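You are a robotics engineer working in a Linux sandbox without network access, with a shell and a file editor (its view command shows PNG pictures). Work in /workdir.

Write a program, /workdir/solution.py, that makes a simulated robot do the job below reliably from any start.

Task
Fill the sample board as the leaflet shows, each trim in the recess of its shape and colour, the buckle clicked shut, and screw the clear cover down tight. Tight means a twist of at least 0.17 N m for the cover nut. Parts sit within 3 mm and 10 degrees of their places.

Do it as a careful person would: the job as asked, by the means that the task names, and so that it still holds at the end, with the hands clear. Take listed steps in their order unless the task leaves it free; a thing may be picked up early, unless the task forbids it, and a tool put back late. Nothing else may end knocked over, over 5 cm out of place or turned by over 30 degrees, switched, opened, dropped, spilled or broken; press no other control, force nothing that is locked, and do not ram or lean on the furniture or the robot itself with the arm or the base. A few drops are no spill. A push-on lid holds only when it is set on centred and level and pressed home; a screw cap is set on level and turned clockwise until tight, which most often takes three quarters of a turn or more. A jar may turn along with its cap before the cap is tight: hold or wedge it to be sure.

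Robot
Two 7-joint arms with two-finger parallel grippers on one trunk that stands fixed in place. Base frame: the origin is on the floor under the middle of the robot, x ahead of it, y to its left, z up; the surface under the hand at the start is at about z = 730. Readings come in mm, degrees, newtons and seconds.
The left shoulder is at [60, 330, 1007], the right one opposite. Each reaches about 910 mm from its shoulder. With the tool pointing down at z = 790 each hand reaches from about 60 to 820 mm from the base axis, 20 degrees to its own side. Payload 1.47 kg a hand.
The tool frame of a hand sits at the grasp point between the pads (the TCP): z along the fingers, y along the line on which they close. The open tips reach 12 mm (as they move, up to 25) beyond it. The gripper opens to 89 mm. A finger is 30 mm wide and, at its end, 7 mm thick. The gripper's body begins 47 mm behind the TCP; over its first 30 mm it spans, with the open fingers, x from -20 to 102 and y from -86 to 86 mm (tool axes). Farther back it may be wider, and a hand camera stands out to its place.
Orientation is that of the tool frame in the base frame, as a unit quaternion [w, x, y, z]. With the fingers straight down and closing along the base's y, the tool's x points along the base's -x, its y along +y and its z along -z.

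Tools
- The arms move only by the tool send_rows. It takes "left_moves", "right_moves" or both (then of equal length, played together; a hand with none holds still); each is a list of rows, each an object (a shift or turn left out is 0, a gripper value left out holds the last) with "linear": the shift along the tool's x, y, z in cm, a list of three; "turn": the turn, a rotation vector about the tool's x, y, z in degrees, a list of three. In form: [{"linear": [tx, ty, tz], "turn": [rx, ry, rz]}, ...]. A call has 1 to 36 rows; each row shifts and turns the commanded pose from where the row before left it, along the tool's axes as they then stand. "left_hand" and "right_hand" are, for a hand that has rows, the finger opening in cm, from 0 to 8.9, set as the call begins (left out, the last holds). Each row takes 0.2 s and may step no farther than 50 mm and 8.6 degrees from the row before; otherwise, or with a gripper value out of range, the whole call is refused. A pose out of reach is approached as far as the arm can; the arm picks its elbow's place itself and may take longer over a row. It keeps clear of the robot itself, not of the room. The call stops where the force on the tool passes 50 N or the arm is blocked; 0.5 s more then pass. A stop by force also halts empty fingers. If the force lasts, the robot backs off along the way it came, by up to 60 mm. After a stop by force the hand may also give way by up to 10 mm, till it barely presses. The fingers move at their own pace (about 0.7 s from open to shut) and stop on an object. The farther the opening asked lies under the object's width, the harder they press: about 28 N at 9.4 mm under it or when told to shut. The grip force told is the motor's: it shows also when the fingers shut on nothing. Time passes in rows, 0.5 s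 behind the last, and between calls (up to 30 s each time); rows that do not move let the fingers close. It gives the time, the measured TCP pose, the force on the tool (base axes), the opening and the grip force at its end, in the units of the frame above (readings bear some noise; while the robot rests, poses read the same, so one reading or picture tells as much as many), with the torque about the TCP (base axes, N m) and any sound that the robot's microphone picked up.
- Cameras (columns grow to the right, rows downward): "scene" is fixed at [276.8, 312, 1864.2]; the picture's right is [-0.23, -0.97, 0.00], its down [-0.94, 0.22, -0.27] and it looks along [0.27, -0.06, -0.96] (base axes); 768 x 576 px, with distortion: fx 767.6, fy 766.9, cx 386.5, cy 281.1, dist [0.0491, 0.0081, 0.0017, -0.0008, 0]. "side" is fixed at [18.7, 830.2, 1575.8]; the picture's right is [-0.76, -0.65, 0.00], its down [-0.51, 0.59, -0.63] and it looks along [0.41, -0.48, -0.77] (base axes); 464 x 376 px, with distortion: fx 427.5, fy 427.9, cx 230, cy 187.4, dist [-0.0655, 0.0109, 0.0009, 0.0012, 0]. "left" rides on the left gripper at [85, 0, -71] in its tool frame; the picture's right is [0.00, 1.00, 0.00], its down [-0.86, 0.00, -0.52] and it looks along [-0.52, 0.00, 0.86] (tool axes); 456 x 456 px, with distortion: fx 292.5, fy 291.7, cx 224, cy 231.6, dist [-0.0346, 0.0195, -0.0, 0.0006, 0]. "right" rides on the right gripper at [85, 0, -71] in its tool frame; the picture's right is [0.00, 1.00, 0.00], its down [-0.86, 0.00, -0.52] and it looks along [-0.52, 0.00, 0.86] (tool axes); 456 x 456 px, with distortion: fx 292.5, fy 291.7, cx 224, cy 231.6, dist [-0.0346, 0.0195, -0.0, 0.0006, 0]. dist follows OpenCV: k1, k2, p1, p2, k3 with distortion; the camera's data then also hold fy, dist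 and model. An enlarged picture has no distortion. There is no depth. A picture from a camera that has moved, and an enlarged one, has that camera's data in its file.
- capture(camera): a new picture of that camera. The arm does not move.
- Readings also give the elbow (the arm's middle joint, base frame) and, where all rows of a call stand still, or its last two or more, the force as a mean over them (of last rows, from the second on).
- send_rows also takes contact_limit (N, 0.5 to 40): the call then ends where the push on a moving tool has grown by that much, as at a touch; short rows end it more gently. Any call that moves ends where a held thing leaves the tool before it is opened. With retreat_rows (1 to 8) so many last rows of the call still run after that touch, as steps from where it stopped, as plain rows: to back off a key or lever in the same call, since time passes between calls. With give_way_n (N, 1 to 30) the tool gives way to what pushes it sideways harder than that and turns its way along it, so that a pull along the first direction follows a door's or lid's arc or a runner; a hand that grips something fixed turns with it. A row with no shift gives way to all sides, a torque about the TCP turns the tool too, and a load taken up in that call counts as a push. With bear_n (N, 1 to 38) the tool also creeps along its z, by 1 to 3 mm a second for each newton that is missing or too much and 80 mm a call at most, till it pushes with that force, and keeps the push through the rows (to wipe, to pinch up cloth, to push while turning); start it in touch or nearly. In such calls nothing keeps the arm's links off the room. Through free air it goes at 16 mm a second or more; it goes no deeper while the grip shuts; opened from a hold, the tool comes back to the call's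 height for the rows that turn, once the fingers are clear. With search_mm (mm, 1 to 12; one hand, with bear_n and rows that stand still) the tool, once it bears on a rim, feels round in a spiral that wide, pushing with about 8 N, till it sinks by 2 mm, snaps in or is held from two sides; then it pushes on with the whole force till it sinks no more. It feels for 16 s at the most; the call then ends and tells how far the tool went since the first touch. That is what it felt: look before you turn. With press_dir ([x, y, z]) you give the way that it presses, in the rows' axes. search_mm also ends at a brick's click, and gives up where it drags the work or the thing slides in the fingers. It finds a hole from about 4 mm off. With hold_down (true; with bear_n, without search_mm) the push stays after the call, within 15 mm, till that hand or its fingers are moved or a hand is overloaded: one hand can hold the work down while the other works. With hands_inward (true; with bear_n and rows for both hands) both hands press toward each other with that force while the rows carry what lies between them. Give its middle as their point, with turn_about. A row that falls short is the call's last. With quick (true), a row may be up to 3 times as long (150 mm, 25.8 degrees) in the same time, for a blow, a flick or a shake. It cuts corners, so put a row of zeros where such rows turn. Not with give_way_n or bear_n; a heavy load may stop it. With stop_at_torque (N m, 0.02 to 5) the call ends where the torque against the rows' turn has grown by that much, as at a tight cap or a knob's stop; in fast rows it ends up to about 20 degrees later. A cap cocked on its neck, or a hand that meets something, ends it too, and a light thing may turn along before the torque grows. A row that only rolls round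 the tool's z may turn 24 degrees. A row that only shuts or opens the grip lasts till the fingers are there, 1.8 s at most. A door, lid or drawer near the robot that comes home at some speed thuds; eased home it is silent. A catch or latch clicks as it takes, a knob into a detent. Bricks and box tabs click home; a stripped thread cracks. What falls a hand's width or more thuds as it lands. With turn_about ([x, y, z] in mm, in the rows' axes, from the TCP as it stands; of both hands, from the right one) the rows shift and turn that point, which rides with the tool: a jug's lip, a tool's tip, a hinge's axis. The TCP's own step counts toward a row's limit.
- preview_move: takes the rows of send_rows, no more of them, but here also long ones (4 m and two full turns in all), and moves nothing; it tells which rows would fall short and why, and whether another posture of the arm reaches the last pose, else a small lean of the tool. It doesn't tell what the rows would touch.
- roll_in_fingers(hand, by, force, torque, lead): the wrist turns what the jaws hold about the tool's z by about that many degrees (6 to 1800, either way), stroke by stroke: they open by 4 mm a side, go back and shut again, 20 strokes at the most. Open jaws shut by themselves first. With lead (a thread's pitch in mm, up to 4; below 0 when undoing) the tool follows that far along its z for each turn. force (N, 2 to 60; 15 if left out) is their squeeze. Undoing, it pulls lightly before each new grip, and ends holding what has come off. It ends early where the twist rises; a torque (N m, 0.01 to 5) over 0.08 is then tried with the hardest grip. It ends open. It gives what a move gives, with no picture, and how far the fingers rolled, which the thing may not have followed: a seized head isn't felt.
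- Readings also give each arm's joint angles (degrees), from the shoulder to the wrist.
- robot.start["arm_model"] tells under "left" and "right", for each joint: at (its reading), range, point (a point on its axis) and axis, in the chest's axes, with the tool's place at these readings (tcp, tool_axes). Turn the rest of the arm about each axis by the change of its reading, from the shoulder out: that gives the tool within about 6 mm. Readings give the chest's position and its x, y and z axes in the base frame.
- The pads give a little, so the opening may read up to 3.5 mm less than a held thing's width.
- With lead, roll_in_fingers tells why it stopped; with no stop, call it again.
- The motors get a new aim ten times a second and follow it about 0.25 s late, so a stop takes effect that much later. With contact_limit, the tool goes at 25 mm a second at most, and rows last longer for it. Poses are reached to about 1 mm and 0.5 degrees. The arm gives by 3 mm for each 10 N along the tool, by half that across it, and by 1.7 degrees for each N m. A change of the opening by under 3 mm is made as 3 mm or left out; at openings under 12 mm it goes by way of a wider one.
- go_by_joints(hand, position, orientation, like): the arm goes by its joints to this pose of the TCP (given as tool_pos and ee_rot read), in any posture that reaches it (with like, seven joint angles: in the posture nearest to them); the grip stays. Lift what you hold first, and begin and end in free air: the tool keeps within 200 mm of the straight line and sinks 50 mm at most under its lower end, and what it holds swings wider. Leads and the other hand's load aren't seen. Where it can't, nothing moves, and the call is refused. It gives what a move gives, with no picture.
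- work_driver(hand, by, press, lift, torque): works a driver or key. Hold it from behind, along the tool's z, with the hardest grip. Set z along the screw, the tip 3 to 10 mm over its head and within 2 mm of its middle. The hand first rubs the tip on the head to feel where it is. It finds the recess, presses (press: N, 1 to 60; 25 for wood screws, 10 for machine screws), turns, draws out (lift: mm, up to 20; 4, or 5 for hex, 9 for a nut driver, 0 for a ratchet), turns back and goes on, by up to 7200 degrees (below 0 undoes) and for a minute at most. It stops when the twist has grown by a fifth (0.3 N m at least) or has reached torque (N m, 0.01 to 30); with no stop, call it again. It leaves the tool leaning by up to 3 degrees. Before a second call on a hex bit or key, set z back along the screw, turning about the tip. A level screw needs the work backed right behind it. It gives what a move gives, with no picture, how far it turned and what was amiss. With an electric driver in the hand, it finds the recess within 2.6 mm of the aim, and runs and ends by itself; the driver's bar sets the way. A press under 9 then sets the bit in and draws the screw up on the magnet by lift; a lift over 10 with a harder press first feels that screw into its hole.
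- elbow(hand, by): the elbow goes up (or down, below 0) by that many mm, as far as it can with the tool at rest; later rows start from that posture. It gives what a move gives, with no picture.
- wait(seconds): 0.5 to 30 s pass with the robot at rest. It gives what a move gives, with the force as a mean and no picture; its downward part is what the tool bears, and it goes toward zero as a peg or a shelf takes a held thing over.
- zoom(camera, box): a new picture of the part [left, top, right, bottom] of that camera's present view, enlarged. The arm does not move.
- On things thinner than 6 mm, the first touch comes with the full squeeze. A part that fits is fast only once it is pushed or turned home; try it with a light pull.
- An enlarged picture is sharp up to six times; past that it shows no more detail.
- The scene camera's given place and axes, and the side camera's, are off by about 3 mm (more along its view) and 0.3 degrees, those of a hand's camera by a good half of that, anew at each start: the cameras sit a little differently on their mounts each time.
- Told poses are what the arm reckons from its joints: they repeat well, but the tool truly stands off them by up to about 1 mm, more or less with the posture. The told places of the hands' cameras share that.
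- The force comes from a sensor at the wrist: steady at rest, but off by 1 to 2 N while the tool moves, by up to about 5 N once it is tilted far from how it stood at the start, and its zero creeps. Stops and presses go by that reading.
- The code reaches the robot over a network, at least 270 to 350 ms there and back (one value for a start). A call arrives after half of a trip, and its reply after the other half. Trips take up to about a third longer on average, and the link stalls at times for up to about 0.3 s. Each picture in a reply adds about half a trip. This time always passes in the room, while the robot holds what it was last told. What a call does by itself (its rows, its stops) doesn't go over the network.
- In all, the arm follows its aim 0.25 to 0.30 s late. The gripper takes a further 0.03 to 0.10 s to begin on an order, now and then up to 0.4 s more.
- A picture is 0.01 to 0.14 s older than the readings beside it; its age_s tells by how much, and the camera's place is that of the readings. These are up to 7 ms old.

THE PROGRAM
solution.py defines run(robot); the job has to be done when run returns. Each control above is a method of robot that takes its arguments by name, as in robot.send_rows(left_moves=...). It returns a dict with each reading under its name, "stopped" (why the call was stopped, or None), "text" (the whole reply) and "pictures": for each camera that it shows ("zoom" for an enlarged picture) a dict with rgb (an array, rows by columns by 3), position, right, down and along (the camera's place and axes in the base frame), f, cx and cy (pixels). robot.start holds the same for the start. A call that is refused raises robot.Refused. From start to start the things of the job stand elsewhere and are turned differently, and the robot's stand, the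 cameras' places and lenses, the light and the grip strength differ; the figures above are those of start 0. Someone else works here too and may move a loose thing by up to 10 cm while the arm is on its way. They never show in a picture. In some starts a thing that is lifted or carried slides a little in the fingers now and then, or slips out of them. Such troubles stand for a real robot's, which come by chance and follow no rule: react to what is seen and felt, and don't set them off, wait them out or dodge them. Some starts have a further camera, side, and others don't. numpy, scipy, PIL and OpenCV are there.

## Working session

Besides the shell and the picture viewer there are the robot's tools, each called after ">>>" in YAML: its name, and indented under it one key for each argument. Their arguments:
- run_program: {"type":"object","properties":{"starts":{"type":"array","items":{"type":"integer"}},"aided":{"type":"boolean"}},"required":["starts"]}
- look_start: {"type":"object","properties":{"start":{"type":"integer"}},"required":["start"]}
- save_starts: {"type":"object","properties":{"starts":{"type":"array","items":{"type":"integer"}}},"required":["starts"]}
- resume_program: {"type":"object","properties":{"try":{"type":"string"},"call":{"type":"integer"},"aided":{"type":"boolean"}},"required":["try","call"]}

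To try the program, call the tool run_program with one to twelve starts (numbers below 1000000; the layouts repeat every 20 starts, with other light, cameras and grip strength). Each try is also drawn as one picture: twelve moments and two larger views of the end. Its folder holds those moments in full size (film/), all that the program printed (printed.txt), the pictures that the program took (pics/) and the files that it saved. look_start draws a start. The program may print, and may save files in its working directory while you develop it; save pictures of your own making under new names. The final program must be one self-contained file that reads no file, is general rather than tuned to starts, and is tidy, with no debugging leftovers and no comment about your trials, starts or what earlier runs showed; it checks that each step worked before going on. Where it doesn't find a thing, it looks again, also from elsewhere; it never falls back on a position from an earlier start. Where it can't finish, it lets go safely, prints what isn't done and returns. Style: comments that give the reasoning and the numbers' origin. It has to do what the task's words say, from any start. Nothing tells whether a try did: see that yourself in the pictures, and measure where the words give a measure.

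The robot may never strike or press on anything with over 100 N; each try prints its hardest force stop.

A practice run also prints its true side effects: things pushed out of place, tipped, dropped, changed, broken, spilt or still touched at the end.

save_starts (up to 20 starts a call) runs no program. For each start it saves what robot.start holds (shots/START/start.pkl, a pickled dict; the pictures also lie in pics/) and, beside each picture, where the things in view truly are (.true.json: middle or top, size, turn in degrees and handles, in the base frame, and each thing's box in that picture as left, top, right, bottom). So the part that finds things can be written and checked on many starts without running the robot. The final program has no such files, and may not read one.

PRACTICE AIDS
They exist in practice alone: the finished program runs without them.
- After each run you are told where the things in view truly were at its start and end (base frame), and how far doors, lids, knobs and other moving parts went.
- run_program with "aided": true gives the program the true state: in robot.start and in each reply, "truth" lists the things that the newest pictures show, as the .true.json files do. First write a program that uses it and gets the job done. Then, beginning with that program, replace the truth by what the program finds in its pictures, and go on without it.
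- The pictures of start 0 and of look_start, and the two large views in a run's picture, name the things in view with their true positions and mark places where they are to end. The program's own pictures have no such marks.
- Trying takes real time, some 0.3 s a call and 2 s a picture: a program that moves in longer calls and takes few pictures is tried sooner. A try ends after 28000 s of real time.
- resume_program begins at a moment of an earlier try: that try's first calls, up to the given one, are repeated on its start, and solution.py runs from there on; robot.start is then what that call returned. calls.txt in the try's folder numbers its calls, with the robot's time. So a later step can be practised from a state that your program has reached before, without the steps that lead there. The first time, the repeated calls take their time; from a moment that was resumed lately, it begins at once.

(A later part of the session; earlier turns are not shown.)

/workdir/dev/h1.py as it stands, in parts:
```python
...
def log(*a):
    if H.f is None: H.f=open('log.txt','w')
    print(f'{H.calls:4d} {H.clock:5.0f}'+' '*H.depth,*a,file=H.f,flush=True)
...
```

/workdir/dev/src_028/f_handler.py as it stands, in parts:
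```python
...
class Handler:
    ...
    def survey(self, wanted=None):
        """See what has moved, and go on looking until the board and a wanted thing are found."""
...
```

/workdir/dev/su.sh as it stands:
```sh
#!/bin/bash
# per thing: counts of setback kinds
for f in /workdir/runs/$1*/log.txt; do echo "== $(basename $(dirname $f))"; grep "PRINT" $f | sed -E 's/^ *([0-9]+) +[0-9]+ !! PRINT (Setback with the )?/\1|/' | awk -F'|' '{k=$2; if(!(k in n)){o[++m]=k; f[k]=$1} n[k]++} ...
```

>>> run_program:
  starts: [60,61,62,63,64,65,66,67,68,69,70,71]
  aided: true

```text
start 60: the program ran to its end; ended at 1430 s after 728 calls; force stops 0; side effects: none; picture: runs/028_start60/film.png
truly, at the start (base frame, mm): sample rope lock middle [346.0, 138.0, 736.0], turned -75.0 degrees; sample rope lock middle [406.0, 9.0, 736.0], turned 149.0 degrees; sample rope lock middle [334.0, 34.0, 736.0], turned -130.0 degrees; sample rope lock middle [524.0, -184.0, 736.0], turned 56.0 degrees; sample rope lock middle [738.0, 49.0, 736.0], turned 119.0 degrees; narrow ladder buckle middle [508.0, -7.0, 753.0], turned -88.0 degrees; medium ladder buckle middle [510.0, -67.0, 753.0], turned -88.0 degrees; wide ladder buckle middle [506.0, 68.0, 753.0], turned -88.0 degrees; narrow strap ring middle [571.0, 80.0, 752.0], turned -88.0 degrees; medium strap ring middle [575.0, -65.0, 752.0], turned -88.0 degrees; wide strap ring middle [573.0, 10.0, 752.0], turned -88.0 degrees; barrel toggle middle [443.0, -93.0, 743.0], turned -92.0 degrees; barrel toggle middle [312.0, 226.0, 743.0], turned 136.0 degrees; barrel toggle middle [367.0, -145.0, 743.0], turned 98.0 degrees; buckle socket middle [396.0, -76.0, 737.0], turned 11.0 degrees; board cover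 middle [539.0, 604.0, 743.0], turned 3.0 degrees
truly, at the end (base frame, mm): sample rope lock middle [587.0, 400.0, 748.0], turned -90.0 degrees; sample rope lock middle [587.0, 350.0, 748.0], turned -90.0 degrees; sample rope lock middle [588.0, 300.0, 748.0], turned -89.0 degrees; sample rope lock middle [587.0, 251.0, 748.0], turned -90.0 degrees; sample rope lock middle [588.0, 200.0, 748.0], turned -89.0 degrees; narrow ladder buckle middle [526.0, 418.0, 746.0], turned -90.0 degrees; medium ladder buckle middle [526.0, 380.0, 746.0], turned -89.0 degrees; wide ladder buckle middle [526.0, 333.0, 746.0], turned -90.0 degrees; narrow strap ring middle [526.0, 278.0, 745.0], turned -90.0 degrees; medium strap ring middle [526.0, 238.0, 745.0], turned -90.0 degrees; wide strap ring middle [527.0, 189.0, 745.0], turned -90.0 degrees; barrel toggle middle [455.0, 403.0, 755.0], turned 87.0 degrees; barrel toggle middle [455.0, 365.0, 755.0], turned 90.0 degrees; barrel toggle middle [456.0, 327.0, 755.0], turned 91.0 degrees; buckle socket middle [457.0, 257.0, 749.0], turned 1.0 degrees; board cover middle [514.0, 300.0, 783.0], turned 90.0 degrees

start 61: the program ran to its end; ended at 2324 s after 1136 calls; force stops 0; side effects: none; picture: runs/028_start61/film.png
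truly, at the start (base frame, mm): sample rope lock middle [226.0, -8.0, 736.0], turned 114.0 degrees; sample rope lock middle [346.0, -264.0, 736.0], turned 96.0 degrees; sample rope lock middle [316.0, -168.0, 736.0], turned -29.0 degrees; sample rope lock middle [262.0, -337.0, 736.0], turned -152.0 degrees; sample rope lock middle [299.0, -57.0, 736.0], turned 68.0 degrees; narrow ladder buckle middle [417.0, -152.0, 753.0], turned -87.0 degrees; medium ladder buckle middle [420.0, -212.0, 753.0], turned -87.0 degrees; wide ladder buckle middle [412.0, -77.0, 753.0], turned -87.0 degrees; narrow strap ring middle [476.0, -63.0, 752.0], turned -87.0 degrees; medium strap ring middle [485.0, -208.0, 752.0], turned -87.0 degrees; wide strap ring middle [481.0, -133.0, 752.0], turned -87.0 degrees; barrel toggle middle [252.0, -137.0, 743.0], turned -36.0 degrees; barrel toggle middle [322.0, -27.0, 743.0], turned -14.0 degrees; barrel toggle middle [316.0, -239.0, 743.0], turned -150.0 degrees; buckle socket middle [244.0, -168.0, 737.0], turned 7.0 degrees; board cover middle [379.0, 447.0, 743.0], turned 3.0 degrees
truly, at the end (base frame, mm): sample rope lock middle [489.0, 250.0, 748.0], turned -90.0 degrees; sample rope lock middle [488.0, 200.0, 748.0], turned -90.0 degrees; sample rope lock middle [489.0, 150.0, 748.0], turned -90.0 degrees; sample rope lock middle [247.0, -280.0, 736.0], turned -72.0 degrees; sample rope lock middle [489.0, 51.0, 748.0], turned -89.0 degrees; narrow ladder buckle middle [427.0, 268.0, 746.0], turned -89.0 degrees; medium ladder buckle middle [427.0, 229.0, 746.0], turned -90.0 degrees; wide ladder buckle middle [427.0, 183.0, 746.0], turned -90.0 degrees; narrow strap ring middle [427.0, 128.0, 745.0], turned -90.0 degrees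; medium strap ring middle [427.0, 88.0, 745.0], turned -90.0 degrees; wide strap ring middle [428.0, 39.0, 745.0], turned -90.0 degrees; barrel toggle middle [357.0, 255.0, 755.0], turned 88.0 degrees; barrel toggle middle [357.0, 216.0, 755.0], turned -93.0 degrees; barrel toggle middle [357.0, 178.0, 755.0], turned 90.0 degrees; buckle socket middle [357.0, 107.0, 749.0], turned 0.0 degrees; board cover middle [379.0, 447.0, 743.0], turned 3.0 degrees

start 62: the program ran to its end; ended at 1406 s after 719 calls; force stops 0; side effects: none; picture: runs/028_start62/film.png
truly, at the start (base frame, mm): sample rope lock middle [261.0, -213.0, 736.0], turned 34.0 degrees; sample rope lock middle [223.0, 212.0, 736.0], turned 153.0 degrees; sample rope lock middle [250.0, -35.0, 736.0], turned -179.0 degrees; sample rope lock middle [247.0, 97.0, 736.0], turned 161.0 degrees; sample rope lock middle [316.0, -100.0, 736.0], turned -66.0 degrees; narrow ladder buckle middle [402.0, -58.0, 753.0], turned -85.0 degrees; medium ladder buckle middle [407.0, -117.0, 753.0], turned -85.0 degrees; wide ladder buckle middle [396.0, 17.0, 753.0], turned -85.0 degrees; narrow strap ring middle [460.0, 32.0, 752.0], turned -85.0 degrees; medium strap ring middle [472.0, -112.0, 752.0], turned -85.0 degrees; wide strap ring middle [466.0, -38.0, 752.0], turned -85.0 degrees; barrel toggle middle [567.0, -89.0, 743.0], turned -72.0 degrees; barrel toggle middle [590.0, -168.0, 743.0], turned 56.0 degrees; barrel toggle middle [339.0, -202.0, 743.0], turned -142.0 degrees; buckle socket middle [238.0, -114.0, 737.0], turned -18.0 degrees; board cover middle [414.0, 539.0, 743.0], turned 5.0 degrees
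truly, at the end (base frame, mm): sample rope lock middle [487.0, 350.0, 748.0], turned -90.0 degrees; sample rope lock middle [486.0, 300.0, 748.0], turned -90.0 degrees; sample rope lock middle [486.0, 250.0, 748.0], turned -89.0 degrees; sample rope lock middle [487.0, 201.0, 748.0], turned -90.0 degrees; sample rope lock middle [487.0, 150.0, 748.0], turned -90.0 degrees; narrow ladder buckle middle [424.0, 367.0, 746.0], turned -90.0 degrees; medium ladder buckle middle [425.0, 330.0, 746.0], turned -89.0 degrees; wide ladder buckle middle [425.0, 282.0, 746.0], turned -89.0 degrees; narrow strap ring middle [426.0, 228.0, 745.0], turned -90.0 degrees; medium strap ring middle [425.0, 188.0, 745.0], turned -90.0 degrees; wide strap ring middle [426.0, 139.0, 745.0], turned -90.0 degrees; barrel toggle middle [355.0, 354.0, 755.0], turned -91.0 degrees; barrel toggle middle [355.0, 315.0, 755.0], turned -87.0 degrees; barrel toggle middle [355.0, 278.0, 755.0], turned 90.0 degrees; buckle socket middle [356.0, 208.0, 749.0], turned 1.0 degrees; board cover middle [413.0, 251.0, 783.0], turned 91.0 degrees

start 63: the program ran to its end; ended at 1598 s after 816 calls; force stops 0; side effects: none; picture: runs/028_start63/film.png
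truly, at the start (base frame, mm): sample rope lock middle [480.0, -216.0, 736.0], turned 80.0 degrees; sample rope lock middle [361.0, -212.0, 736.0], turned 128.0 degrees; sample rope lock middle [223.0, 120.0, 736.0], turned 125.0 degrees; sample rope lock middle [275.0, -242.0, 736.0], turned 48.0 degrees; sample rope lock middle [240.0, 24.0, 736.0], turned 55.0 degrees; narrow ladder buckle middle [394.0, -40.0, 753.0], turned -94.0 degrees; medium ladder buckle middle [390.0, -100.0, 753.0], turned -94.0 degrees; wide ladder buckle middle [399.0, 34.0, 753.0], turned -94.0 degrees; narrow strap ring middle [464.0, 40.0, 752.0], turned -94.0 degrees; medium strap ring middle [454.0, -105.0, 752.0], turned -94.0 degrees; wide strap ring middle [460.0, -30.0, 752.0], turned -94.0 degrees; barrel toggle middle [256.0, -10.0, 743.0], turned -154.0 degrees; barrel toggle middle [613.0, -92.0, 743.0], turned -45.0 degrees; barrel toggle middle [580.0, 53.0, 743.0], turned -180.0 degrees; buckle socket middle [247.0, -130.0, 737.0], turned -14.0 degrees; board cover middle [421.0, 539.0, 743.0], turned -7.0 degrees
truly, at the end (base frame, mm): sample rope lock middle [488.0, 350.0, 748.0], turned -90.0 degrees; sample rope lock middle [488.0, 300.0, 748.0], turned -90.0 degrees; sample rope lock middle [487.0, 250.0, 748.0], turned -90.0 degrees; sample rope lock middle [488.0, 199.0, 748.0], turned -90.0 degrees; sample rope lock middle [487.0, 151.0, 748.0], turned -90.0 degrees; narrow ladder buckle middle [426.0, 369.0, 746.0], turned -90.0 degrees; medium ladder buckle middle [426.0, 331.0, 746.0], turned -90.0 degrees; wide ladder buckle middle [427.0, 284.0, 746.0], turned -90.0 degrees; narrow strap ring middle [426.0, 228.0, 745.0], turned -90.0 degrees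; medium strap ring middle [426.0, 187.0, 745.0], turned -90.0 degrees; wide strap ring middle [426.0, 139.0, 745.0], turned -90.0 degrees; barrel toggle middle [356.0, 354.0, 755.0], turned 88.0 degrees; barrel toggle middle [355.0, 316.0, 755.0], turned -89.0 degrees; barrel toggle middle [356.0, 279.0, 755.0], turned 89.0 degrees; buckle socket middle [356.0, 208.0, 749.0], turned 0.0 degrees; board cover middle [415.0, 251.0, 783.0], turned 90.0 degrees

start 64: the program ran to its end; ended at 2150 s after 1167 calls; force stops 0; side effects: none; picture: runs/028_start64/film.png
truly, at the start (base frame, mm): sample rope lock middle [402.0, 140.0, 736.0], turned -158.0 degrees; sample rope lock middle [759.0, -118.0, 736.0], turned 90.0 degrees; sample rope lock middle [398.0, -37.0, 736.0], turned -20.0 degrees; sample rope lock middle [375.0, 33.0, 736.0], turned 88.0 degrees; sample rope lock middle [540.0, -222.0, 736.0], turned 86.0 degrees; narrow ladder buckle middle [545.0, -50.0, 753.0], turned -90.0 degrees; medium ladder buckle middle [545.0, -110.0, 753.0], turned -90.0 degrees; wide ladder buckle middle [545.0, 25.0, 753.0], turned -90.0 degrees; narrow strap ring middle [610.0, 35.0, 752.0], turned -90.0 degrees; medium strap ring middle [610.0, -110.0, 752.0], turned -90.0 degrees; wide strap ring middle [610.0, -35.0, 752.0], turned -90.0 degrees; barrel toggle middle [465.0, 32.0, 743.0], turned -106.0 degrees; barrel toggle middle [390.0, 83.0, 743.0], turned 50.0 degrees; barrel toggle middle [496.0, -79.0, 743.0], turned -99.0 degrees; buckle socket middle [420.0, -154.0, 737.0], turned 16.0 degrees; board cover middle [584.0, 568.0, 743.0], turned 1.0 degrees
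truly, at the end (base frame, mm): sample rope lock middle [639.0, 350.0, 748.0], turned -90.0 degrees; sample rope lock middle [638.0, 300.0, 748.0], turned -89.0 degrees; sample rope lock middle [639.0, 250.0, 748.0], turned -89.0 degrees; sample rope lock middle [638.0, 201.0, 748.0], turned -90.0 degrees; sample rope lock middle [639.0, 150.0, 748.0], turned -89.0 degrees; narrow ladder buckle middle [577.0, 368.0, 746.0], turned -90.0 degrees; medium ladder buckle middle [576.0, 330.0, 746.0], turned -89.0 degrees; wide ladder buckle middle [577.0, 282.0, 746.0], turned -90.0 degrees; narrow strap ring middle [576.0, 228.0, 745.0], turned -90.0 degrees; medium strap ring middle [577.0, 189.0, 745.0], turned -89.0 degrees; wide strap ring middle [577.0, 140.0, 745.0], turned -89.0 degrees; barrel toggle middle [507.0, 354.0, 755.0], turned 90.0 degrees; barrel toggle middle [69.0, 170.0, 53.0], turned -124.0 degrees; barrel toggle middle [507.0, 278.0, 755.0], turned 91.0 degrees; buckle socket middle [508.0, 208.0, 749.0], turned 0.0 degrees; board cover middle [584.0, 568.0, 743.0], turned 1.0 degrees

start 65: the program ran to its end; ended at 1398 s after 718 calls; force stops 0; side effects: none; picture: runs/028_start65/film.png
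truly, at the start (base frame, mm): sample rope lock middle [361.0, -44.0, 736.0], turned -135.0 degrees; sample rope lock middle [326.0, 63.0, 736.0], turned -172.0 degrees; sample rope lock middle [367.0, -134.0, 736.0], turned 176.0 degrees; sample rope lock middle [347.0, -328.0, 736.0], turned 75.0 degrees; sample rope lock middle [598.0, -341.0, 736.0], turned -168.0 degrees; narrow ladder buckle middle [476.0, -148.0, 753.0], turned -89.0 degrees; medium ladder buckle middle [477.0, -208.0, 753.0], turned -89.0 degrees; wide ladder buckle middle [476.0, -73.0, 753.0], turned -89.0 degrees; narrow strap ring middle [541.0, -62.0, 752.0], turned -89.0 degrees; medium strap ring middle [542.0, -207.0, 752.0], turned -89.0 degrees; wide strap ring middle [541.0, -132.0, 752.0], turned -89.0 degrees; barrel toggle middle [672.0, 177.0, 743.0], turned 80.0 degrees; barrel toggle middle [678.0, 98.0, 743.0], turned 117.0 degrees; barrel toggle middle [679.0, -237.0, 743.0], turned 79.0 degrees; buckle socket middle [334.0, -211.0, 737.0], turned 1.0 degrees; board cover middle [486.0, 461.0, 743.0], turned -15.0 degrees
truly, at the end (base frame, mm): sample rope lock middle [588.0, 250.0, 748.0], turned -90.0 degrees; sample rope lock middle [587.0, 201.0, 748.0], turned -91.0 degrees; sample rope lock middle [588.0, 150.0, 748.0], turned -90.0 degrees; sample rope lock middle [587.0, 100.0, 748.0], turned -91.0 degrees; sample rope lock middle [586.0, 50.0, 748.0], turned -89.0 degrees; narrow ladder buckle middle [526.0, 269.0, 746.0], turned -90.0 degrees; medium ladder buckle middle [527.0, 231.0, 746.0], turned -90.0 degrees; wide ladder buckle middle [527.0, 184.0, 746.0], turned -90.0 degrees; narrow strap ring middle [527.0, 128.0, 745.0], turned -89.0 degrees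; medium strap ring middle [525.0, 88.0, 745.0], turned -90.0 degrees; wide strap ring middle [526.0, 39.0, 745.0], turned -90.0 degrees; barrel toggle middle [457.0, 255.0, 755.0], turned -89.0 degrees; barrel toggle middle [457.0, 216.0, 755.0], turned -88.0 degrees; barrel toggle middle [456.0, 178.0, 755.0], turned -90.0 degrees; buckle socket middle [456.0, 108.0, 749.0], turned 0.0 degrees; board cover middle [514.0, 151.0, 783.0], turned -90.0 degrees

start 66: the program ran to its end; ended at 1951 s after 937 calls; force stops 0; side effects: none; picture: runs/028_start66/film.png
truly, at the start (base frame, mm): sample rope lock middle [339.0, -37.0, 736.0], turned 124.0 degrees; sample rope lock middle [362.0, -398.0, 736.0], turned -85.0 degrees; sample rope lock middle [393.0, -133.0, 736.0], turned -89.0 degrees; sample rope lock middle [444.0, -255.0, 736.0], turned -104.0 degrees; sample rope lock middle [523.0, -359.0, 736.0], turned -11.0 degrees; narrow ladder buckle middle [531.0, -198.0, 753.0], turned -89.0 degrees; medium ladder buckle middle [531.0, -258.0, 753.0], turned -89.0 degrees; wide ladder buckle middle [530.0, -123.0, 753.0], turned -89.0 degrees; narrow strap ring middle [594.0, -113.0, 752.0], turned -89.0 degrees; medium strap ring middle [596.0, -258.0, 752.0], turned -89.0 degrees; wide strap ring middle [595.0, -183.0, 752.0], turned -89.0 degrees; barrel toggle middle [331.0, -245.0, 757.0], turned -143.0 degrees; barrel toggle middle [304.0, -119.0, 743.0], turned 79.0 degrees; barrel toggle middle [670.0, -159.0, 755.0], turned 40.0 degrees; buckle socket middle [325.0, -230.0, 737.0], turned -8.0 degrees; board cover middle [552.0, 429.0, 743.0], turned 0.0 degrees
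truly, at the end (base frame, mm): sample rope lock middle [591.0, 201.0, 748.0], turned -90.0 degrees; sample rope lock middle [590.0, 151.0, 748.0], turned -91.0 degrees; sample rope lock middle [590.0, 101.0, 748.0], turned -90.0 degrees; sample rope lock middle [589.0, 52.0, 748.0], turned -91.0 degrees; sample rope lock middle [589.0, 1.0, 748.0], turned -91.0 degrees; narrow ladder buckle middle [529.0, 220.0, 746.0], turned -90.0 degrees; medium ladder buckle middle [529.0, 182.0, 746.0], turned -90.0 degrees; wide ladder buckle middle [529.0, 134.0, 746.0], turned -90.0 degrees; narrow strap ring middle [528.0, 80.0, 745.0], turned -91.0 degrees; medium strap ring middle [528.0, 39.0, 745.0], turned -91.0 degrees; wide strap ring middle [528.0, -9.0, 745.0], turned -90.0 degrees; barrel toggle middle [458.0, 206.0, 755.0], turned 89.0 degrees; barrel toggle middle [459.0, 167.0, 755.0], turned 87.0 degrees; barrel toggle middle [458.0, 129.0, 755.0], turned -88.0 degrees; buckle socket middle [458.0, 60.0, 749.0], turned 0.0 degrees; board cover middle [516.0, 100.0, 783.0], turned 90.0 degrees

start 67: the program ran to its end; ended at 1738 s after 868 calls; force stops 0; side effects: none; picture: runs/028_start67/film.png
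truly, at the start (base frame, mm): sample rope lock middle [396.0, -33.0, 736.0], turned 30.0 degrees; sample rope lock middle [389.0, -217.0, 736.0], turned -79.0 degrees; sample rope lock middle [623.0, -250.0, 736.0], turned 176.0 degrees; sample rope lock middle [759.0, -58.0, 736.0], turned -76.0 degrees; sample rope lock middle [466.0, -126.0, 736.0], turned -34.0 degrees; narrow ladder buckle middle [545.0, -50.0, 753.0], turned -90.0 degrees; medium ladder buckle middle [545.0, -110.0, 753.0], turned -90.0 degrees; wide ladder buckle middle [545.0, 25.0, 753.0], turned -90.0 degrees; narrow strap ring middle [610.0, 35.0, 752.0], turned -90.0 degrees; medium strap ring middle [610.0, -110.0, 752.0], turned -90.0 degrees; wide strap ring middle [610.0, -35.0, 752.0], turned -90.0 degrees; barrel toggle middle [722.0, -14.0, 738.0], turned 111.0 degrees; barrel toggle middle [392.0, 153.0, 743.0], turned 178.0 degrees; barrel toggle middle [717.0, 279.0, 743.0], turned 10.0 degrees; buckle socket middle [384.0, -132.0, 737.0], turned -7.0 degrees; board cover middle [528.0, 563.0, 743.0], turned -4.0 degrees
truly, at the end (base frame, mm): sample rope lock middle [638.0, 350.0, 748.0], turned -90.0 degrees; sample rope lock middle [638.0, 300.0, 748.0], turned -90.0 degrees; sample rope lock middle [639.0, 250.0, 748.0], turned -90.0 degrees; sample rope lock middle [638.0, 200.0, 748.0], turned -90.0 degrees; sample rope lock middle [639.0, 150.0, 748.0], turned -90.0 degrees; narrow ladder buckle middle [577.0, 367.0, 746.0], turned -90.0 degrees; medium ladder buckle middle [577.0, 330.0, 746.0], turned -90.0 degrees; wide ladder buckle middle [577.0, 282.0, 746.0], turned -90.0 degrees; narrow strap ring middle [577.0, 228.0, 745.0], turned -90.0 degrees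; medium strap ring middle [577.0, 188.0, 745.0], turned -90.0 degrees; wide strap ring middle [577.0, 139.0, 745.0], turned -89.0 degrees; barrel toggle middle [507.0, 354.0, 755.0], turned 90.0 degrees; barrel toggle middle [507.0, 315.0, 755.0], turned 89.0 degrees; barrel toggle middle [507.0, 277.0, 755.0], turned -88.0 degrees; buckle socket middle [507.0, 207.0, 749.0], turned 0.0 degrees; board cover middle [565.0, 250.0, 783.0], turned -90.0 degrees

start 68: the program ran to its end; ended at 1554 s after 767 calls; force stops 0; side effects: none; picture: runs/028_start68/film.png
truly, at the start (base frame, mm): sample rope lock middle [415.0, -304.0, 736.0], turned 98.0 degrees; sample rope lock middle [237.0, -113.0, 736.0], turned -59.0 degrees; sample rope lock middle [314.0, -108.0, 736.0], turned 80.0 degrees; sample rope lock middle [594.0, -241.0, 736.0], turned -166.0 degrees; sample rope lock middle [318.0, -318.0, 736.0], turned -100.0 degrees; narrow ladder buckle middle [395.0, -150.0, 753.0], turned -90.0 degrees; medium ladder buckle middle [395.0, -210.0, 753.0], turned -90.0 degrees; wide ladder buckle middle [395.0, -75.0, 753.0], turned -90.0 degrees; narrow strap ring middle [460.0, -65.0, 752.0], turned -90.0 degrees; medium strap ring middle [460.0, -210.0, 752.0], turned -90.0 degrees; wide strap ring middle [460.0, -135.0, 752.0], turned -90.0 degrees; barrel toggle middle [604.0, -137.0, 743.0], turned -115.0 degrees; barrel toggle middle [569.0, -23.0, 743.0], turned 74.0 degrees; barrel toggle middle [283.0, -218.0, 743.0], turned 95.0 degrees; buckle socket middle [236.0, -203.0, 737.0], turned 1.0 degrees; board cover middle [391.0, 513.0, 743.0], turned -34.0 degrees
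truly, at the end (base frame, mm): sample rope lock middle [489.0, 251.0, 748.0], turned -90.0 degrees; sample rope lock middle [488.0, 200.0, 748.0], turned -90.0 degrees; sample rope lock middle [489.0, 151.0, 748.0], turned -90.0 degrees; sample rope lock middle [489.0, 100.0, 748.0], turned -90.0 degrees; sample rope lock middle [489.0, 50.0, 748.0], turned -90.0 degrees; narrow ladder buckle middle [427.0, 268.0, 746.0], turned -90.0 degrees; medium ladder buckle middle [427.0, 231.0, 746.0], turned -90.0 degrees; wide ladder buckle middle [427.0, 184.0, 746.0], turned -90.0 degrees; narrow strap ring middle [427.0, 129.0, 745.0], turned -89.0 degrees; medium strap ring middle [428.0, 88.0, 745.0], turned -90.0 degrees; wide strap ring middle [428.0, 39.0, 745.0], turned -90.0 degrees; barrel toggle middle [357.0, 254.0, 755.0], turned 92.0 degrees; barrel toggle middle [358.0, 216.0, 755.0], turned -92.0 degrees; barrel toggle middle [358.0, 178.0, 755.0], turned 91.0 degrees; buckle socket middle [357.0, 108.0, 749.0], turned 0.0 degrees; board cover middle [415.0, 150.0, 783.0], turned -90.0 degrees

start 69: the program ran to its end; ended at 1399 s after 687 calls; force stops 0; side effects: none; picture: runs/028_start69/film.png
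truly, at the start (base frame, mm): sample rope lock middle [238.0, 138.0, 736.0], turned -117.0 degrees; sample rope lock middle [325.0, 40.0, 736.0], turned 23.0 degrees; sample rope lock middle [228.0, 33.0, 736.0], turned -139.0 degrees; sample rope lock middle [238.0, -171.0, 736.0], turned -9.0 degrees; sample rope lock middle [418.0, -244.0, 736.0], turned -71.0 degrees; narrow ladder buckle middle [397.0, -44.0, 753.0], turned -91.0 degrees; medium ladder buckle middle [397.0, -104.0, 753.0], turned -91.0 degrees; wide ladder buckle middle [398.0, 31.0, 753.0], turned -91.0 degrees; narrow strap ring middle [463.0, 40.0, 752.0], turned -91.0 degrees; medium strap ring middle [462.0, -105.0, 752.0], turned -91.0 degrees; wide strap ring middle [463.0, -30.0, 752.0], turned -91.0 degrees; barrel toggle middle [296.0, -177.0, 743.0], turned -114.0 degrees; barrel toggle middle [519.0, -197.0, 743.0], turned -3.0 degrees; barrel toggle middle [521.0, 62.0, 755.0], turned 161.0 degrees; buckle socket middle [230.0, -65.0, 737.0], turned -20.0 degrees; board cover middle [377.0, 620.0, 743.0], turned 61.0 degrees
truly, at the end (base frame, mm): sample rope lock middle [488.0, 350.0, 748.0], turned -90.0 degrees; sample rope lock middle [487.0, 300.0, 748.0], turned -90.0 degrees; sample rope lock middle [487.0, 250.0, 748.0], turned -90.0 degrees; sample rope lock middle [488.0, 200.0, 748.0], turned -90.0 degrees; sample rope lock middle [488.0, 150.0, 748.0], turned -90.0 degrees; narrow ladder buckle middle [425.0, 368.0, 746.0], turned -90.0 degrees; medium ladder buckle middle [425.0, 331.0, 746.0], turned -90.0 degrees; wide ladder buckle middle [426.0, 284.0, 746.0], turned -90.0 degrees; narrow strap ring middle [425.0, 228.0, 745.0], turned -90.0 degrees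; medium strap ring middle [426.0, 188.0, 745.0], turned -90.0 degrees; wide strap ring middle [425.0, 139.0, 745.0], turned -90.0 degrees; barrel toggle middle [356.0, 354.0, 755.0], turned 91.0 degrees; barrel toggle middle [356.0, 316.0, 755.0], turned -91.0 degrees; barrel toggle middle [355.0, 279.0, 755.0], turned 85.0 degrees; buckle socket middle [355.0, 208.0, 749.0], turned 0.0 degrees; board cover middle [414.0, 250.0, 783.0], turned 90.0 degrees

start 70: the program ran to its end; ended at 1598 s after 769 calls; force stops 0; side effects: none; picture: runs/028_start70/film.png
truly, at the start (base frame, mm): sample rope lock middle [298.0, 98.0, 736.0], turned -44.0 degrees; sample rope lock middle [331.0, -97.0, 736.0], turned -115.0 degrees; sample rope lock middle [358.0, -363.0, 736.0], turned -9.0 degrees; sample rope lock middle [448.0, -324.0, 736.0], turned 16.0 degrees; sample rope lock middle [665.0, -94.0, 736.0], turned -70.0 degrees; narrow ladder buckle middle [445.0, -150.0, 753.0], turned -90.0 degrees; medium ladder buckle middle [445.0, -210.0, 753.0], turned -90.0 degrees; wide ladder buckle middle [445.0, -75.0, 753.0], turned -90.0 degrees; narrow strap ring middle [510.0, -65.0, 752.0], turned -90.0 degrees; medium strap ring middle [510.0, -210.0, 752.0], turned -90.0 degrees; wide strap ring middle [510.0, -135.0, 752.0], turned -90.0 degrees; barrel toggle middle [666.0, -185.0, 743.0], turned 121.0 degrees; barrel toggle middle [652.0, -250.0, 743.0], turned -88.0 degrees; barrel toggle middle [308.0, 45.0, 743.0], turned 113.0 degrees; buckle socket middle [264.0, -200.0, 737.0], turned -3.0 degrees; board cover middle [436.0, 491.0, 742.0], turned -23.0 degrees
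truly, at the end (base frame, mm): sample rope lock middle [539.0, 251.0, 748.0], turned -90.0 degrees; sample rope lock middle [539.0, 202.0, 748.0], turned -90.0 degrees; sample rope lock middle [540.0, 152.0, 748.0], turned -90.0 degrees; sample rope lock middle [540.0, 100.0, 748.0], turned -90.0 degrees; sample rope lock middle [540.0, 51.0, 748.0], turned -90.0 degrees; narrow ladder buckle middle [477.0, 269.0, 746.0], turned -90.0 degrees; medium ladder buckle middle [477.0, 231.0, 746.0], turned -90.0 degrees; wide ladder buckle middle [477.0, 184.0, 746.0], turned -90.0 degrees; narrow strap ring middle [478.0, 128.0, 745.0], turned -90.0 degrees; medium strap ring middle [478.0, 88.0, 745.0], turned -90.0 degrees; wide strap ring middle [478.0, 40.0, 745.0], turned -90.0 degrees; barrel toggle middle [407.0, 255.0, 755.0], turned -90.0 degrees; barrel toggle middle [408.0, 217.0, 755.0], turned 91.0 degrees; barrel toggle middle [408.0, 179.0, 755.0], turned 90.0 degrees; buckle socket middle [408.0, 108.0, 749.0], turned 0.0 degrees; board cover middle [466.0, 151.0, 783.0], turned -90.0 degrees

start 71: the program ran to its end; ended at 1512 s after 781 calls; force stops 0; side effects: none; picture: runs/028_start71/film.png
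truly, at the start (base frame, mm): sample rope lock middle [228.0, -37.0, 736.0], turned -157.0 degrees; sample rope lock middle [334.0, -82.0, 736.0], turned 1.0 degrees; sample rope lock middle [268.0, 48.0, 736.0], turned 90.0 degrees; sample rope lock middle [313.0, -336.0, 736.0], turned -160.0 degrees; sample rope lock middle [329.0, -149.0, 736.0], turned 121.0 degrees; narrow ladder buckle middle [402.0, -150.0, 753.0], turned -91.0 degrees; medium ladder buckle middle [401.0, -210.0, 753.0], turned -91.0 degrees; wide ladder buckle middle [403.0, -75.0, 753.0], turned -91.0 degrees; narrow strap ring middle [468.0, -66.0, 752.0], turned -91.0 degrees; medium strap ring middle [466.0, -211.0, 752.0], turned -91.0 degrees; wide strap ring middle [467.0, -136.0, 752.0], turned -91.0 degrees; barrel toggle middle [613.0, -213.0, 743.0], turned 149.0 degrees; barrel toggle middle [286.0, -269.0, 743.0], turned -70.0 degrees; barrel toggle middle [590.0, -131.0, 743.0], turned 107.0 degrees; buckle socket middle [215.0, -113.0, 737.0], turned -2.0 degrees; board cover middle [453.0, 517.0, 743.0], turned 164.0 degrees
truly, at the end (base frame, mm): sample rope lock middle [485.0, 271.0, 748.0], turned -89.0 degrees; sample rope lock middle [486.0, 220.0, 748.0], turned 90.0 degrees; sample rope lock middle [487.0, 170.0, 748.0], turned -89.0 degrees; sample rope lock middle [487.0, 120.0, 748.0], turned -90.0 degrees; sample rope lock middle [488.0, 70.0, 748.0], turned -90.0 degrees; narrow ladder buckle middle [424.0, 288.0, 746.0], turned -89.0 degrees; medium ladder buckle middle [424.0, 249.0, 746.0], turned -90.0 degrees; wide ladder buckle middle [425.0, 202.0, 746.0], turned -89.0 degrees; narrow strap ring middle [426.0, 147.0, 745.0], turned -90.0 degrees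; medium strap ring middle [426.0, 107.0, 745.0], turned -90.0 degrees; wide strap ring middle [427.0, 59.0, 745.0], turned -90.0 degrees; barrel toggle middle [353.0, 273.0, 755.0], turned 91.0 degrees; barrel toggle middle [355.0, 234.0, 755.0], turned -92.0 degrees; barrel toggle middle [355.0, 196.0, 755.0], turned 99.0 degrees; buckle socket middle [356.0, 126.0, 749.0], turned 1.0 degrees; board cover middle [413.0, 170.0, 783.0], turned 90.0 degrees
```

```bash
cd /workdir && cp -r src dev/src_028 && dev/su.sh 028; grep -c "has slipped" runs/028*/printed.txt | tr '\n' ' '
```

```text
== 028_start60
121 1x red rope lock: is not where it was.
145 2x red rope lock: has slipped.
728 1x The board is filled and its cover is tight.
== 028_start61
200 3x green rope lock: the green rope lock could not be got ready.
216 9x green rope lock: the left hand did not get where it should.
950 3x orange toggle: has slipped.
1136 1x Not done: green rope lock, cover, far cover nut, near cover nut.
== 028_start62
718 1x The board is filled and its cover is tight.
== 028_start63
435 1x cover: the cover is not where it was.
815 1x The board is filled and its cover is tight.
== 028_start64
412 2x purple toggle: has slipped.
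480 8x purple toggle: is not where it was.
718 2x purple toggle: is nowhere to be seen.
1167 1x Not done: purple toggle, cover, far cover nut, near cover nut.
== 028_start65
66 1x blue rope lock: is not where it was.
718 1x The board is filled and its cover is tight.
== 028_start66
515 2x pink toggle: has slipped.
937 1x The board is filled and its cover is tight.
== 028_start67
68 1x green rope lock: is not where it was.
868 1x The board is filled and its cover is tight.
== 028_start68
352 1x pink toggle: is not where it was.
767 1x The board is filled and its cover is tight.
== 028_start69
107 1x red rope lock: is not where it was.
686 1x The board is filled and its cover is tight.
== 028_start70
769 1x The board is filled and its cover is tight.
== 028_start71
108 2x red rope lock: has slipped.
781 1x The board is filled and its cover is tight.
runs/028_start60/printed.txt:3 runs/028_start61/printed.txt:3 runs/028_start62/printed.txt:0 runs/028_start63/printed.txt:0 runs/028_start64/printed.txt:3 runs/028_start65/printed.txt:0 runs/028_start66/printed.txt:4 runs/028_start67/printed.txt:3 runs/028_start68/printed.txt:2 runs/028_start69/printed.txt:0 runs/028_start70/printed.txt:0 runs/028_start71/printed.txt:2 
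```

```bash
cd /workdir && cat > dev/l2.sh <<'EOF'
#!/bin/bash
# usage: l2.sh run_start from to [width]
sed 's/  */ /g; s/\[ /[/g; s/ \]/]/g; s/np.float64//g; s/array//g' /workdir/runs/$1/log.txt | awk -v a=$2 -v b=$3 '$1>=a && $1<=b' | grep -v -E "set out|track|elbow|PRINT" | sed 's/survey.*missing/survey/' | cut -c1-${4:-170}
EOF
chmod +x dev/l2.sh; dev/l2.sh 028_start61 60 260 | head -40
```

```text
 60 143 SEATED blue rope lock [0.07 -0.05 -0.62] yaw 0.3 tilt 1.8 truth err [-1.16 -1.36 -1.01] -1 tilt 0 sup [0.78] view 15
 64 154 locate green rope lock [260.72 -337.37 -0.42] yaw -152.0 tilt 0.0 moved [0.51 0.14 -0.42] truth err [-1.28 -0.37 -0.87] 0 tilt 0 sup [0.09, 0.18, 0.74, 0.73] view
 68 164 take green rope lock left rough polar [-73. 697. 24. 176. 0. 0.] gap 54 42.4 42.4 28.2 N held [-0.02 0.05 24.95] F [-0.2 -0.2 0.3] sup [0.86] view 18
 72 174 lower [0.38 0.39 -0.25] 0.1 F [0.1 -0.2 0.3]
 74 176 aside [245. -280. 0.] yaw -72.5 tilt 0.0
 78 186 locate green rope lock [245.78 -280.97 -0.42] yaw -58.8 tilt 0.0 moved [0.29 -0.73 -0.42] truth err [-1.22 -0.97 -0.87] -1 tilt 0 sup [0.09, 0.12, 0.78, 0.76] vie
 82 196 take green rope lock left square polar [-72. 637. 28. 284. -0. -0.] gap 54 42.1 42.0 27.4 N held [-7.13 0. 27.62] F [0.2 -0.2 0.2] sup [0.83] view 21
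 86 204 lower [0.38 0.25 -0.23] -0.1 F [0. 0. 0.5]
 88 206 aside [245. -280. 0.] yaw -73.1 tilt 0.0
 92 216 locate green rope lock [245.41 -280.62 -0.17] yaw -73.3 tilt 0.0 moved [0.07 -0.29 -0.17] truth err [-1.59 -0.62 -0.62] -0 tilt 0 sup [0.09, 0.17, 0.78, 0.77] vie
 96 225 take green rope lock left square polar [-73. 638. 28. 270. -0. 0.] gap 54 42.1 41.6 27.5 N held [-0.16 -0. 28.03] F [0.1 -0.1 0.2] sup [0.84] view 24
 100 232 lower [0.73 -0. -0.43] 0.2 F [0.1 -0.3 0.7]
 102 235 aside [245. -280. 0.] yaw -73.1 tilt 0.0
 106 244 locate green rope lock [244.58 -281.02 -0.21] yaw -73.2 tilt 0.0 moved [-0.61 -0.34 -0.21] truth err [-1.42 -1.02 -0.66] -0 tilt 0 sup [0.1, 0.17, 0.77, 0.76] vi
 110 254 take green rope lock left square polar [-73. 638. 28. 269. -0. 0.] gap 54 42.1 42.0 27.8 N held [-7.53 0. 28.37] F [0.1 0.2 0.3] sup [0.85] view 27
 114 261 lower [-0.02 0.09 0.09] 0.3 F [-0.1 -0.2 0.7]
 116 264 aside [245. -280. 0.] yaw -73.1 tilt 0.0
 120 273 locate green rope lock [245.49 -280.07 -0.43] yaw -72.5 tilt 0.0 moved [0.43 -0.13 -0.43] truth err [-1.51 -1.07 -0.88] -1 tilt 0 sup [0.1, 0.17, 0.77, 0.78] vie
 124 283 take green rope lock left square polar [-73. 638. 28. 271. -0. -0.] gap 54 42.1 42.0 28.2 N held [-0.62 0. 27.96] F [0.1 -0.1 0.3] sup [0.84] view 30
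 128 290 lower [0.25 0.23 -0.36] -0.1 F [-0.2 -0.2 0.8]
 130 293 aside [245. -280. 0.] yaw -73.1 tilt 0.0
 134 303 locate green rope lock [245.79 -280.08 -0.38] yaw -72.5 tilt 0.0 moved [0.49 0.11 -0.38] truth err [-1.21 -0.08 -0.83] 1 tilt 0 sup [0.1, 0.17, 0.77, 0.78] view 
 138 312 take green rope lock left square polar [-73. 638. 28. 271. -0. -0.] gap 54 42.1 42.0 28.0 N held [-0.3 -0. 28.79] F [0.2 -0.2 0.7] sup [0.86] view 33
 142 320 lower [0.43 -0.28 -0.19] -0.1 F [-0.1 -0.4 0.9]
 144 322 aside [245. -280. 0.] yaw -73.1 tilt 0.0
 148 332 locate green rope lock [244.77 -280.58 -0.31] yaw -74.3 tilt 0.0 moved [-0.09 -0.09 -0.31] truth err [-1.23 -0.58 -0.76] -0 tilt 0 sup [0.1, 0.17, 0.78, 0.77] vi
 152 340 take green rope lock left square polar [-73. 638. 28. 269. -0. 0.] gap 54 42.1 42.0 28.4 N held [-0.14 0. 28.25] F [-0.2 -0.3 0.6] sup [0.86] view 36
 156 348 lower [-0.04 0.45 -0.25] -0.1 F [0. -0.4 1.1]
 158 350 aside [245. -280. 0.] yaw -73.1 tilt 0.0
 162 360 locate green rope lock [245.41 -280.24 -0.54] yaw -72.7 tilt 0.0 moved [-0.01 -0.41 -0.54] truth err [-1.59 -0.24 -0.99] -1 tilt 0 sup [0.1, 0.17, 0.78, 0.79] vi
 166 370 take green rope lock left square polar [-73. 638. 27. 270. -0. -0.] gap 54 42.1 41.6 28.0 N held [-0.16 -0. 27.69] F [-0.2 -0.3 0.8] sup [0.84] view 39
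 170 377 lower [0.47 -0.09 -0.39] 0.0 F [-0.1 -0.6 0.9]
 172 380 aside [245. -280. 0.] yaw -73.1 tilt 0.0
 176 389 locate green rope lock [245.32 -280.72 -0.43] yaw -73.8 tilt 0.0 moved [0.26 -0.24 -0.43] truth err [-1.68 -0.72 -0.88] -1 tilt 0 sup [0.1, 0.16, 0.78, 0.78] vie
 180 399 take green rope lock left square polar [-73. 638. 28. 269. -0. 0.] gap 54 42.1 41.6 27.9 N held [-0.03 0. 27.77] F [0. -0.5 0.8] sup [0.84] view 42
 184 406 lower [0.46 -0.31 -0.07] -0.2 F [0.2 -0.5 1.1]
 186 409 aside [245. -280. 0.] yaw -73.1 tilt 0.0
 190 418 locate green rope lock [244.98 -280.43 -0.38] yaw -73.8 tilt 0.0 moved [0.11 0.13 -0.38] truth err [-1.02 -0.43 -0.83] -1 tilt 0 sup [0.1, 0.17, 0.77, 0.77] view
 194 427 take green rope lock left square polar [-73. 638. 28. 269. -0. 0.] gap 54 42.1 42.0 27.7 N held [-0.35 0. 27.85] F [0.1 -0.8 0.4] sup [0.86] view 45
 198 435 lower [0.15 -0.02 -0.25] 0.0 F [0.2 -0.6 1.]
```

```bash
cd /workdir && sed 's/  */ /g; s/\[ /[/g' runs/028_start61/log.txt | awk '$1>=200 && $1<=260' | grep -v PRINT | cut -c1-250 | head -16; echo; dev/l2.sh 028_start64 385 500 | head -40
```

```text
 200 437 aside [245. -280. 0.] yaw -73.1 tilt 0.0
 200 437 !! SETBACK in seat_trim the green rope lock could not be got ready sup [] view 45
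 212 451 recheck lost [] board True
 212 451 survey [414.67 149.33 0. ] yaw -90.1 tilt 0.0 missing [] sup [0.81, 0.78] view 46
 215 467 set out left [-73. 540. 320. 180. 0. 0.] [71. 12. 3. 88. -0. 80. 0.]
 216 470 !! text ['left hand out of reach, approached as far as the arm can: row 3 (row 3: the arm would meet the other arm; short by 32.0 mm and 2.0 degrees)']
 216 470 !! SETBACK in pass_over the left hand did not get where it should sup [] view 46
 216 470 !! goal [245.03 -280.14 72.95] yaw 126.9 tilt 180.0 at [219.9 -199.5 287.8] yaw 109.2 tilt 179.7 [70.7 15. 2.8 89.6 -0.5 75.5 2.8]
 228 485 recheck lost [] board True
 228 485 survey [414.67 149.33 0. ] yaw -90.1 tilt 0.0 missing [] sup [0.81, 0.78] view 47
 231 503 set out left [-72. 540. 320. 180. -0. 0.] [70. 12. 2. 88. -1. 80. 0.]
 232 505 !! text ['left hand out of reach, approached as far as the arm can: row 3 (row 3: the arm would meet the other arm; short by 8.0 mm and 0.0 degrees)']
 232 505 !! SETBACK in pass_over the left hand did not get where it should sup [] view 47
 232 505 !! goal [257.18 -278.65 71.2 ] yaw 112.5 tilt 165.0 at [233.3 -204.2 265.6] yaw 108.8 tilt 176.7 [68.2 17.8 3. 89.3 2.4 73.8 -0.8]
 244 518 recheck lost [] board True
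 244 518 survey [414.67 149.33 0. ] yaw -90.1 tilt 0.0 missing [] sup [0.81, 0.78] view 48

 387 812 locate pink toggle [495.16 -78.47 0.08] yaw 81.0 tilt 0.0 moved [0.17 0.76 0.08] truth err [-0.84 0.53 0.08] 0 tilt 0 sup [0.12, 0.18, 0.19, 0.93] view 109
 391 819 take pink toggle left square polar [-44. 592. 34. 50. 0. -0.] gap 27 14.9 14.7 25.4 N held [-7.24 0. 33.72] F [-0.3 -0.8 0.3] sup [0.96] view 110
 395 829 hold [0.18 -0.02 0.01] [0.1 -0.22 -0.] truth err [-0.55 -0.23 0.54] -1 tilt 0 sup [0.91] view 112
 397 834 lower [-0.5 -0.56 -0.76] 0.2 F [-1.2 -0.5 2.8]
 402 842 SEATED pink toggle [0.31 -0.04 -0.65] yaw 0.0 tilt 0.6 truth err [-1.3 -0.29 -0.3] -1 tilt 0 sup [0.71] view 114
 406 852 locate purple toggle [389.36 83.49 0.19] yaw 50.0 tilt 0.0 moved [0.05 0.53 0.19] truth err [-0.64 0.49 0.19] 0 tilt 0 sup [0.11, 0.19, 0.19, 0.84] view 116
 410 862 take purple toggle left square polar [-37. 411. 34. 237. -0. 0.] gap 27 15.0 14.7 24.9 N held [1.01 0. 34.04] F [-0.4 -0.6 0.2] sup [0.95] view 117
 412 866 !! stopped send_rows stopped in row 10 (left hand): the held thing left the tool; the commanded pose is now the measured one
 412 866 !! SETBACK in pass_over the purple toggle has slipped sup [] view 117
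 412 866 !! goal [506.37 317.07 64.38] yaw 59.8 tilt 179.9 at [441.8 149.1 61.6] yaw 154.1 tilt 179.7 [29.6 9.4 -4.3 138.6 1.7 32.1 -1.9]
 412 866 emptied [('purple toggle', 0.0)]
 423 876 recheck lost [] board True
 423 876 survey [] sup [0.81, 0.92, 0.68] view 118
 429 899 locate purple toggle [416.46 128.74 8.02] yaw -0.8 tilt 90.0 moved [-0.38 0.8 0.52] truth err [-0.54 0.55 0.02] -90 tilt 90 sup [0.13, 0.19, 0.8, 0.8] view 120
 433 907 take purple toggle left rough polar [-29. 421. 29. 28. 0. -0.] gap 27 15.0 14.7 24.7 N held [12.14 -0. 20.73] F [-0.5 -0.4 0.4] sup [0.93] view 121
 437 917 lower [-0.43 -0.29 -0.28] 0.0 F [-0.3 -0.5 0.3]
 439 920 aside [397.9 107.33 7.5] yaw 102.9 tilt 90.0
 443 930 locate purple toggle [399.09 106.77 8.19] yaw 102.9 tilt 90.0 moved [0.86 -0.34 0.69] truth err [-0.8 0.45 0.19] 90 tilt 90 sup [0.14, 0.19, 0.79, 0.79] view 123
 447 938 take purple toggle left swing polar [-31. 389. 28. 314. -4. -3.] gap 27 15.0 14.7 25.1 N held [-20.94 0. 22.23] F [-0.4 -0.6 0.4] sup [0.96] view 124
 451 947 lower [0.09 0.12 0.64] -0.0 F [-1.8 0.6 -0.5]
 453 950 aside [393.21 117.15 1.7] yaw 57.9 tilt 15.0
 457 959 locate purple toggle [392.88 117.49 0.12] yaw 82.0 tilt 0.0 moved [-2.14 -2.86 0.12] truth err [-1.12 0.49 0.12] 1 tilt 0 sup [0.08, 0.18, 0.19, 0.84] view 126
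 461 968 take purple toggle left square polar [-33. 395. 34. 145. 0. 0.] gap 27 15.0 14.7 25.0 N held [-0.08 0. 34.16] F [-0.7 -0.2 0.3] sup [0.92] view 127
 463 973 !! heard: thud
 463 973 !! stopped send_rows stopped in row 14 (left hand): the held thing left the tool; the commanded pose is now the measured one
 463 973 !! SETBACK in pass_over the purple toggle has slipped sup [] view 127
 463 973 !! goal [505.64 315.68 64.16] yaw -59.9 tilt 179.9 at [464.3 209.9 70.] yaw -149.7 tilt 179.7 [39.6 8.6 -22.8 138.5 6.4 33.7 42.]
 463 973 emptied [('purple toggle', 0.0)]
 474 982 recheck lost [] board True
 474 982 survey ['purple toggle'] sup [0.81, 0.92, 0.0] view 128
 474 982 !! guess purple toggle [505.69 315.58 12.] yaw -90.0 tilt 0.0
 480 1003 !! SETBACK in locate the purple toggle is not where it was sup [0.11, 0.11, 0.73, 0.73] view 130
 491 1018 recheck lost [] board True
 491 1018 survey ['purple toggle'] sup [0.81, 0.92, 0.0] view 131
 491 1018 !! guess purple toggle None
 500 1018 survey ['purple toggle'] sup [0.0] view 132
 500 1018 !! guess purple toggle None
```

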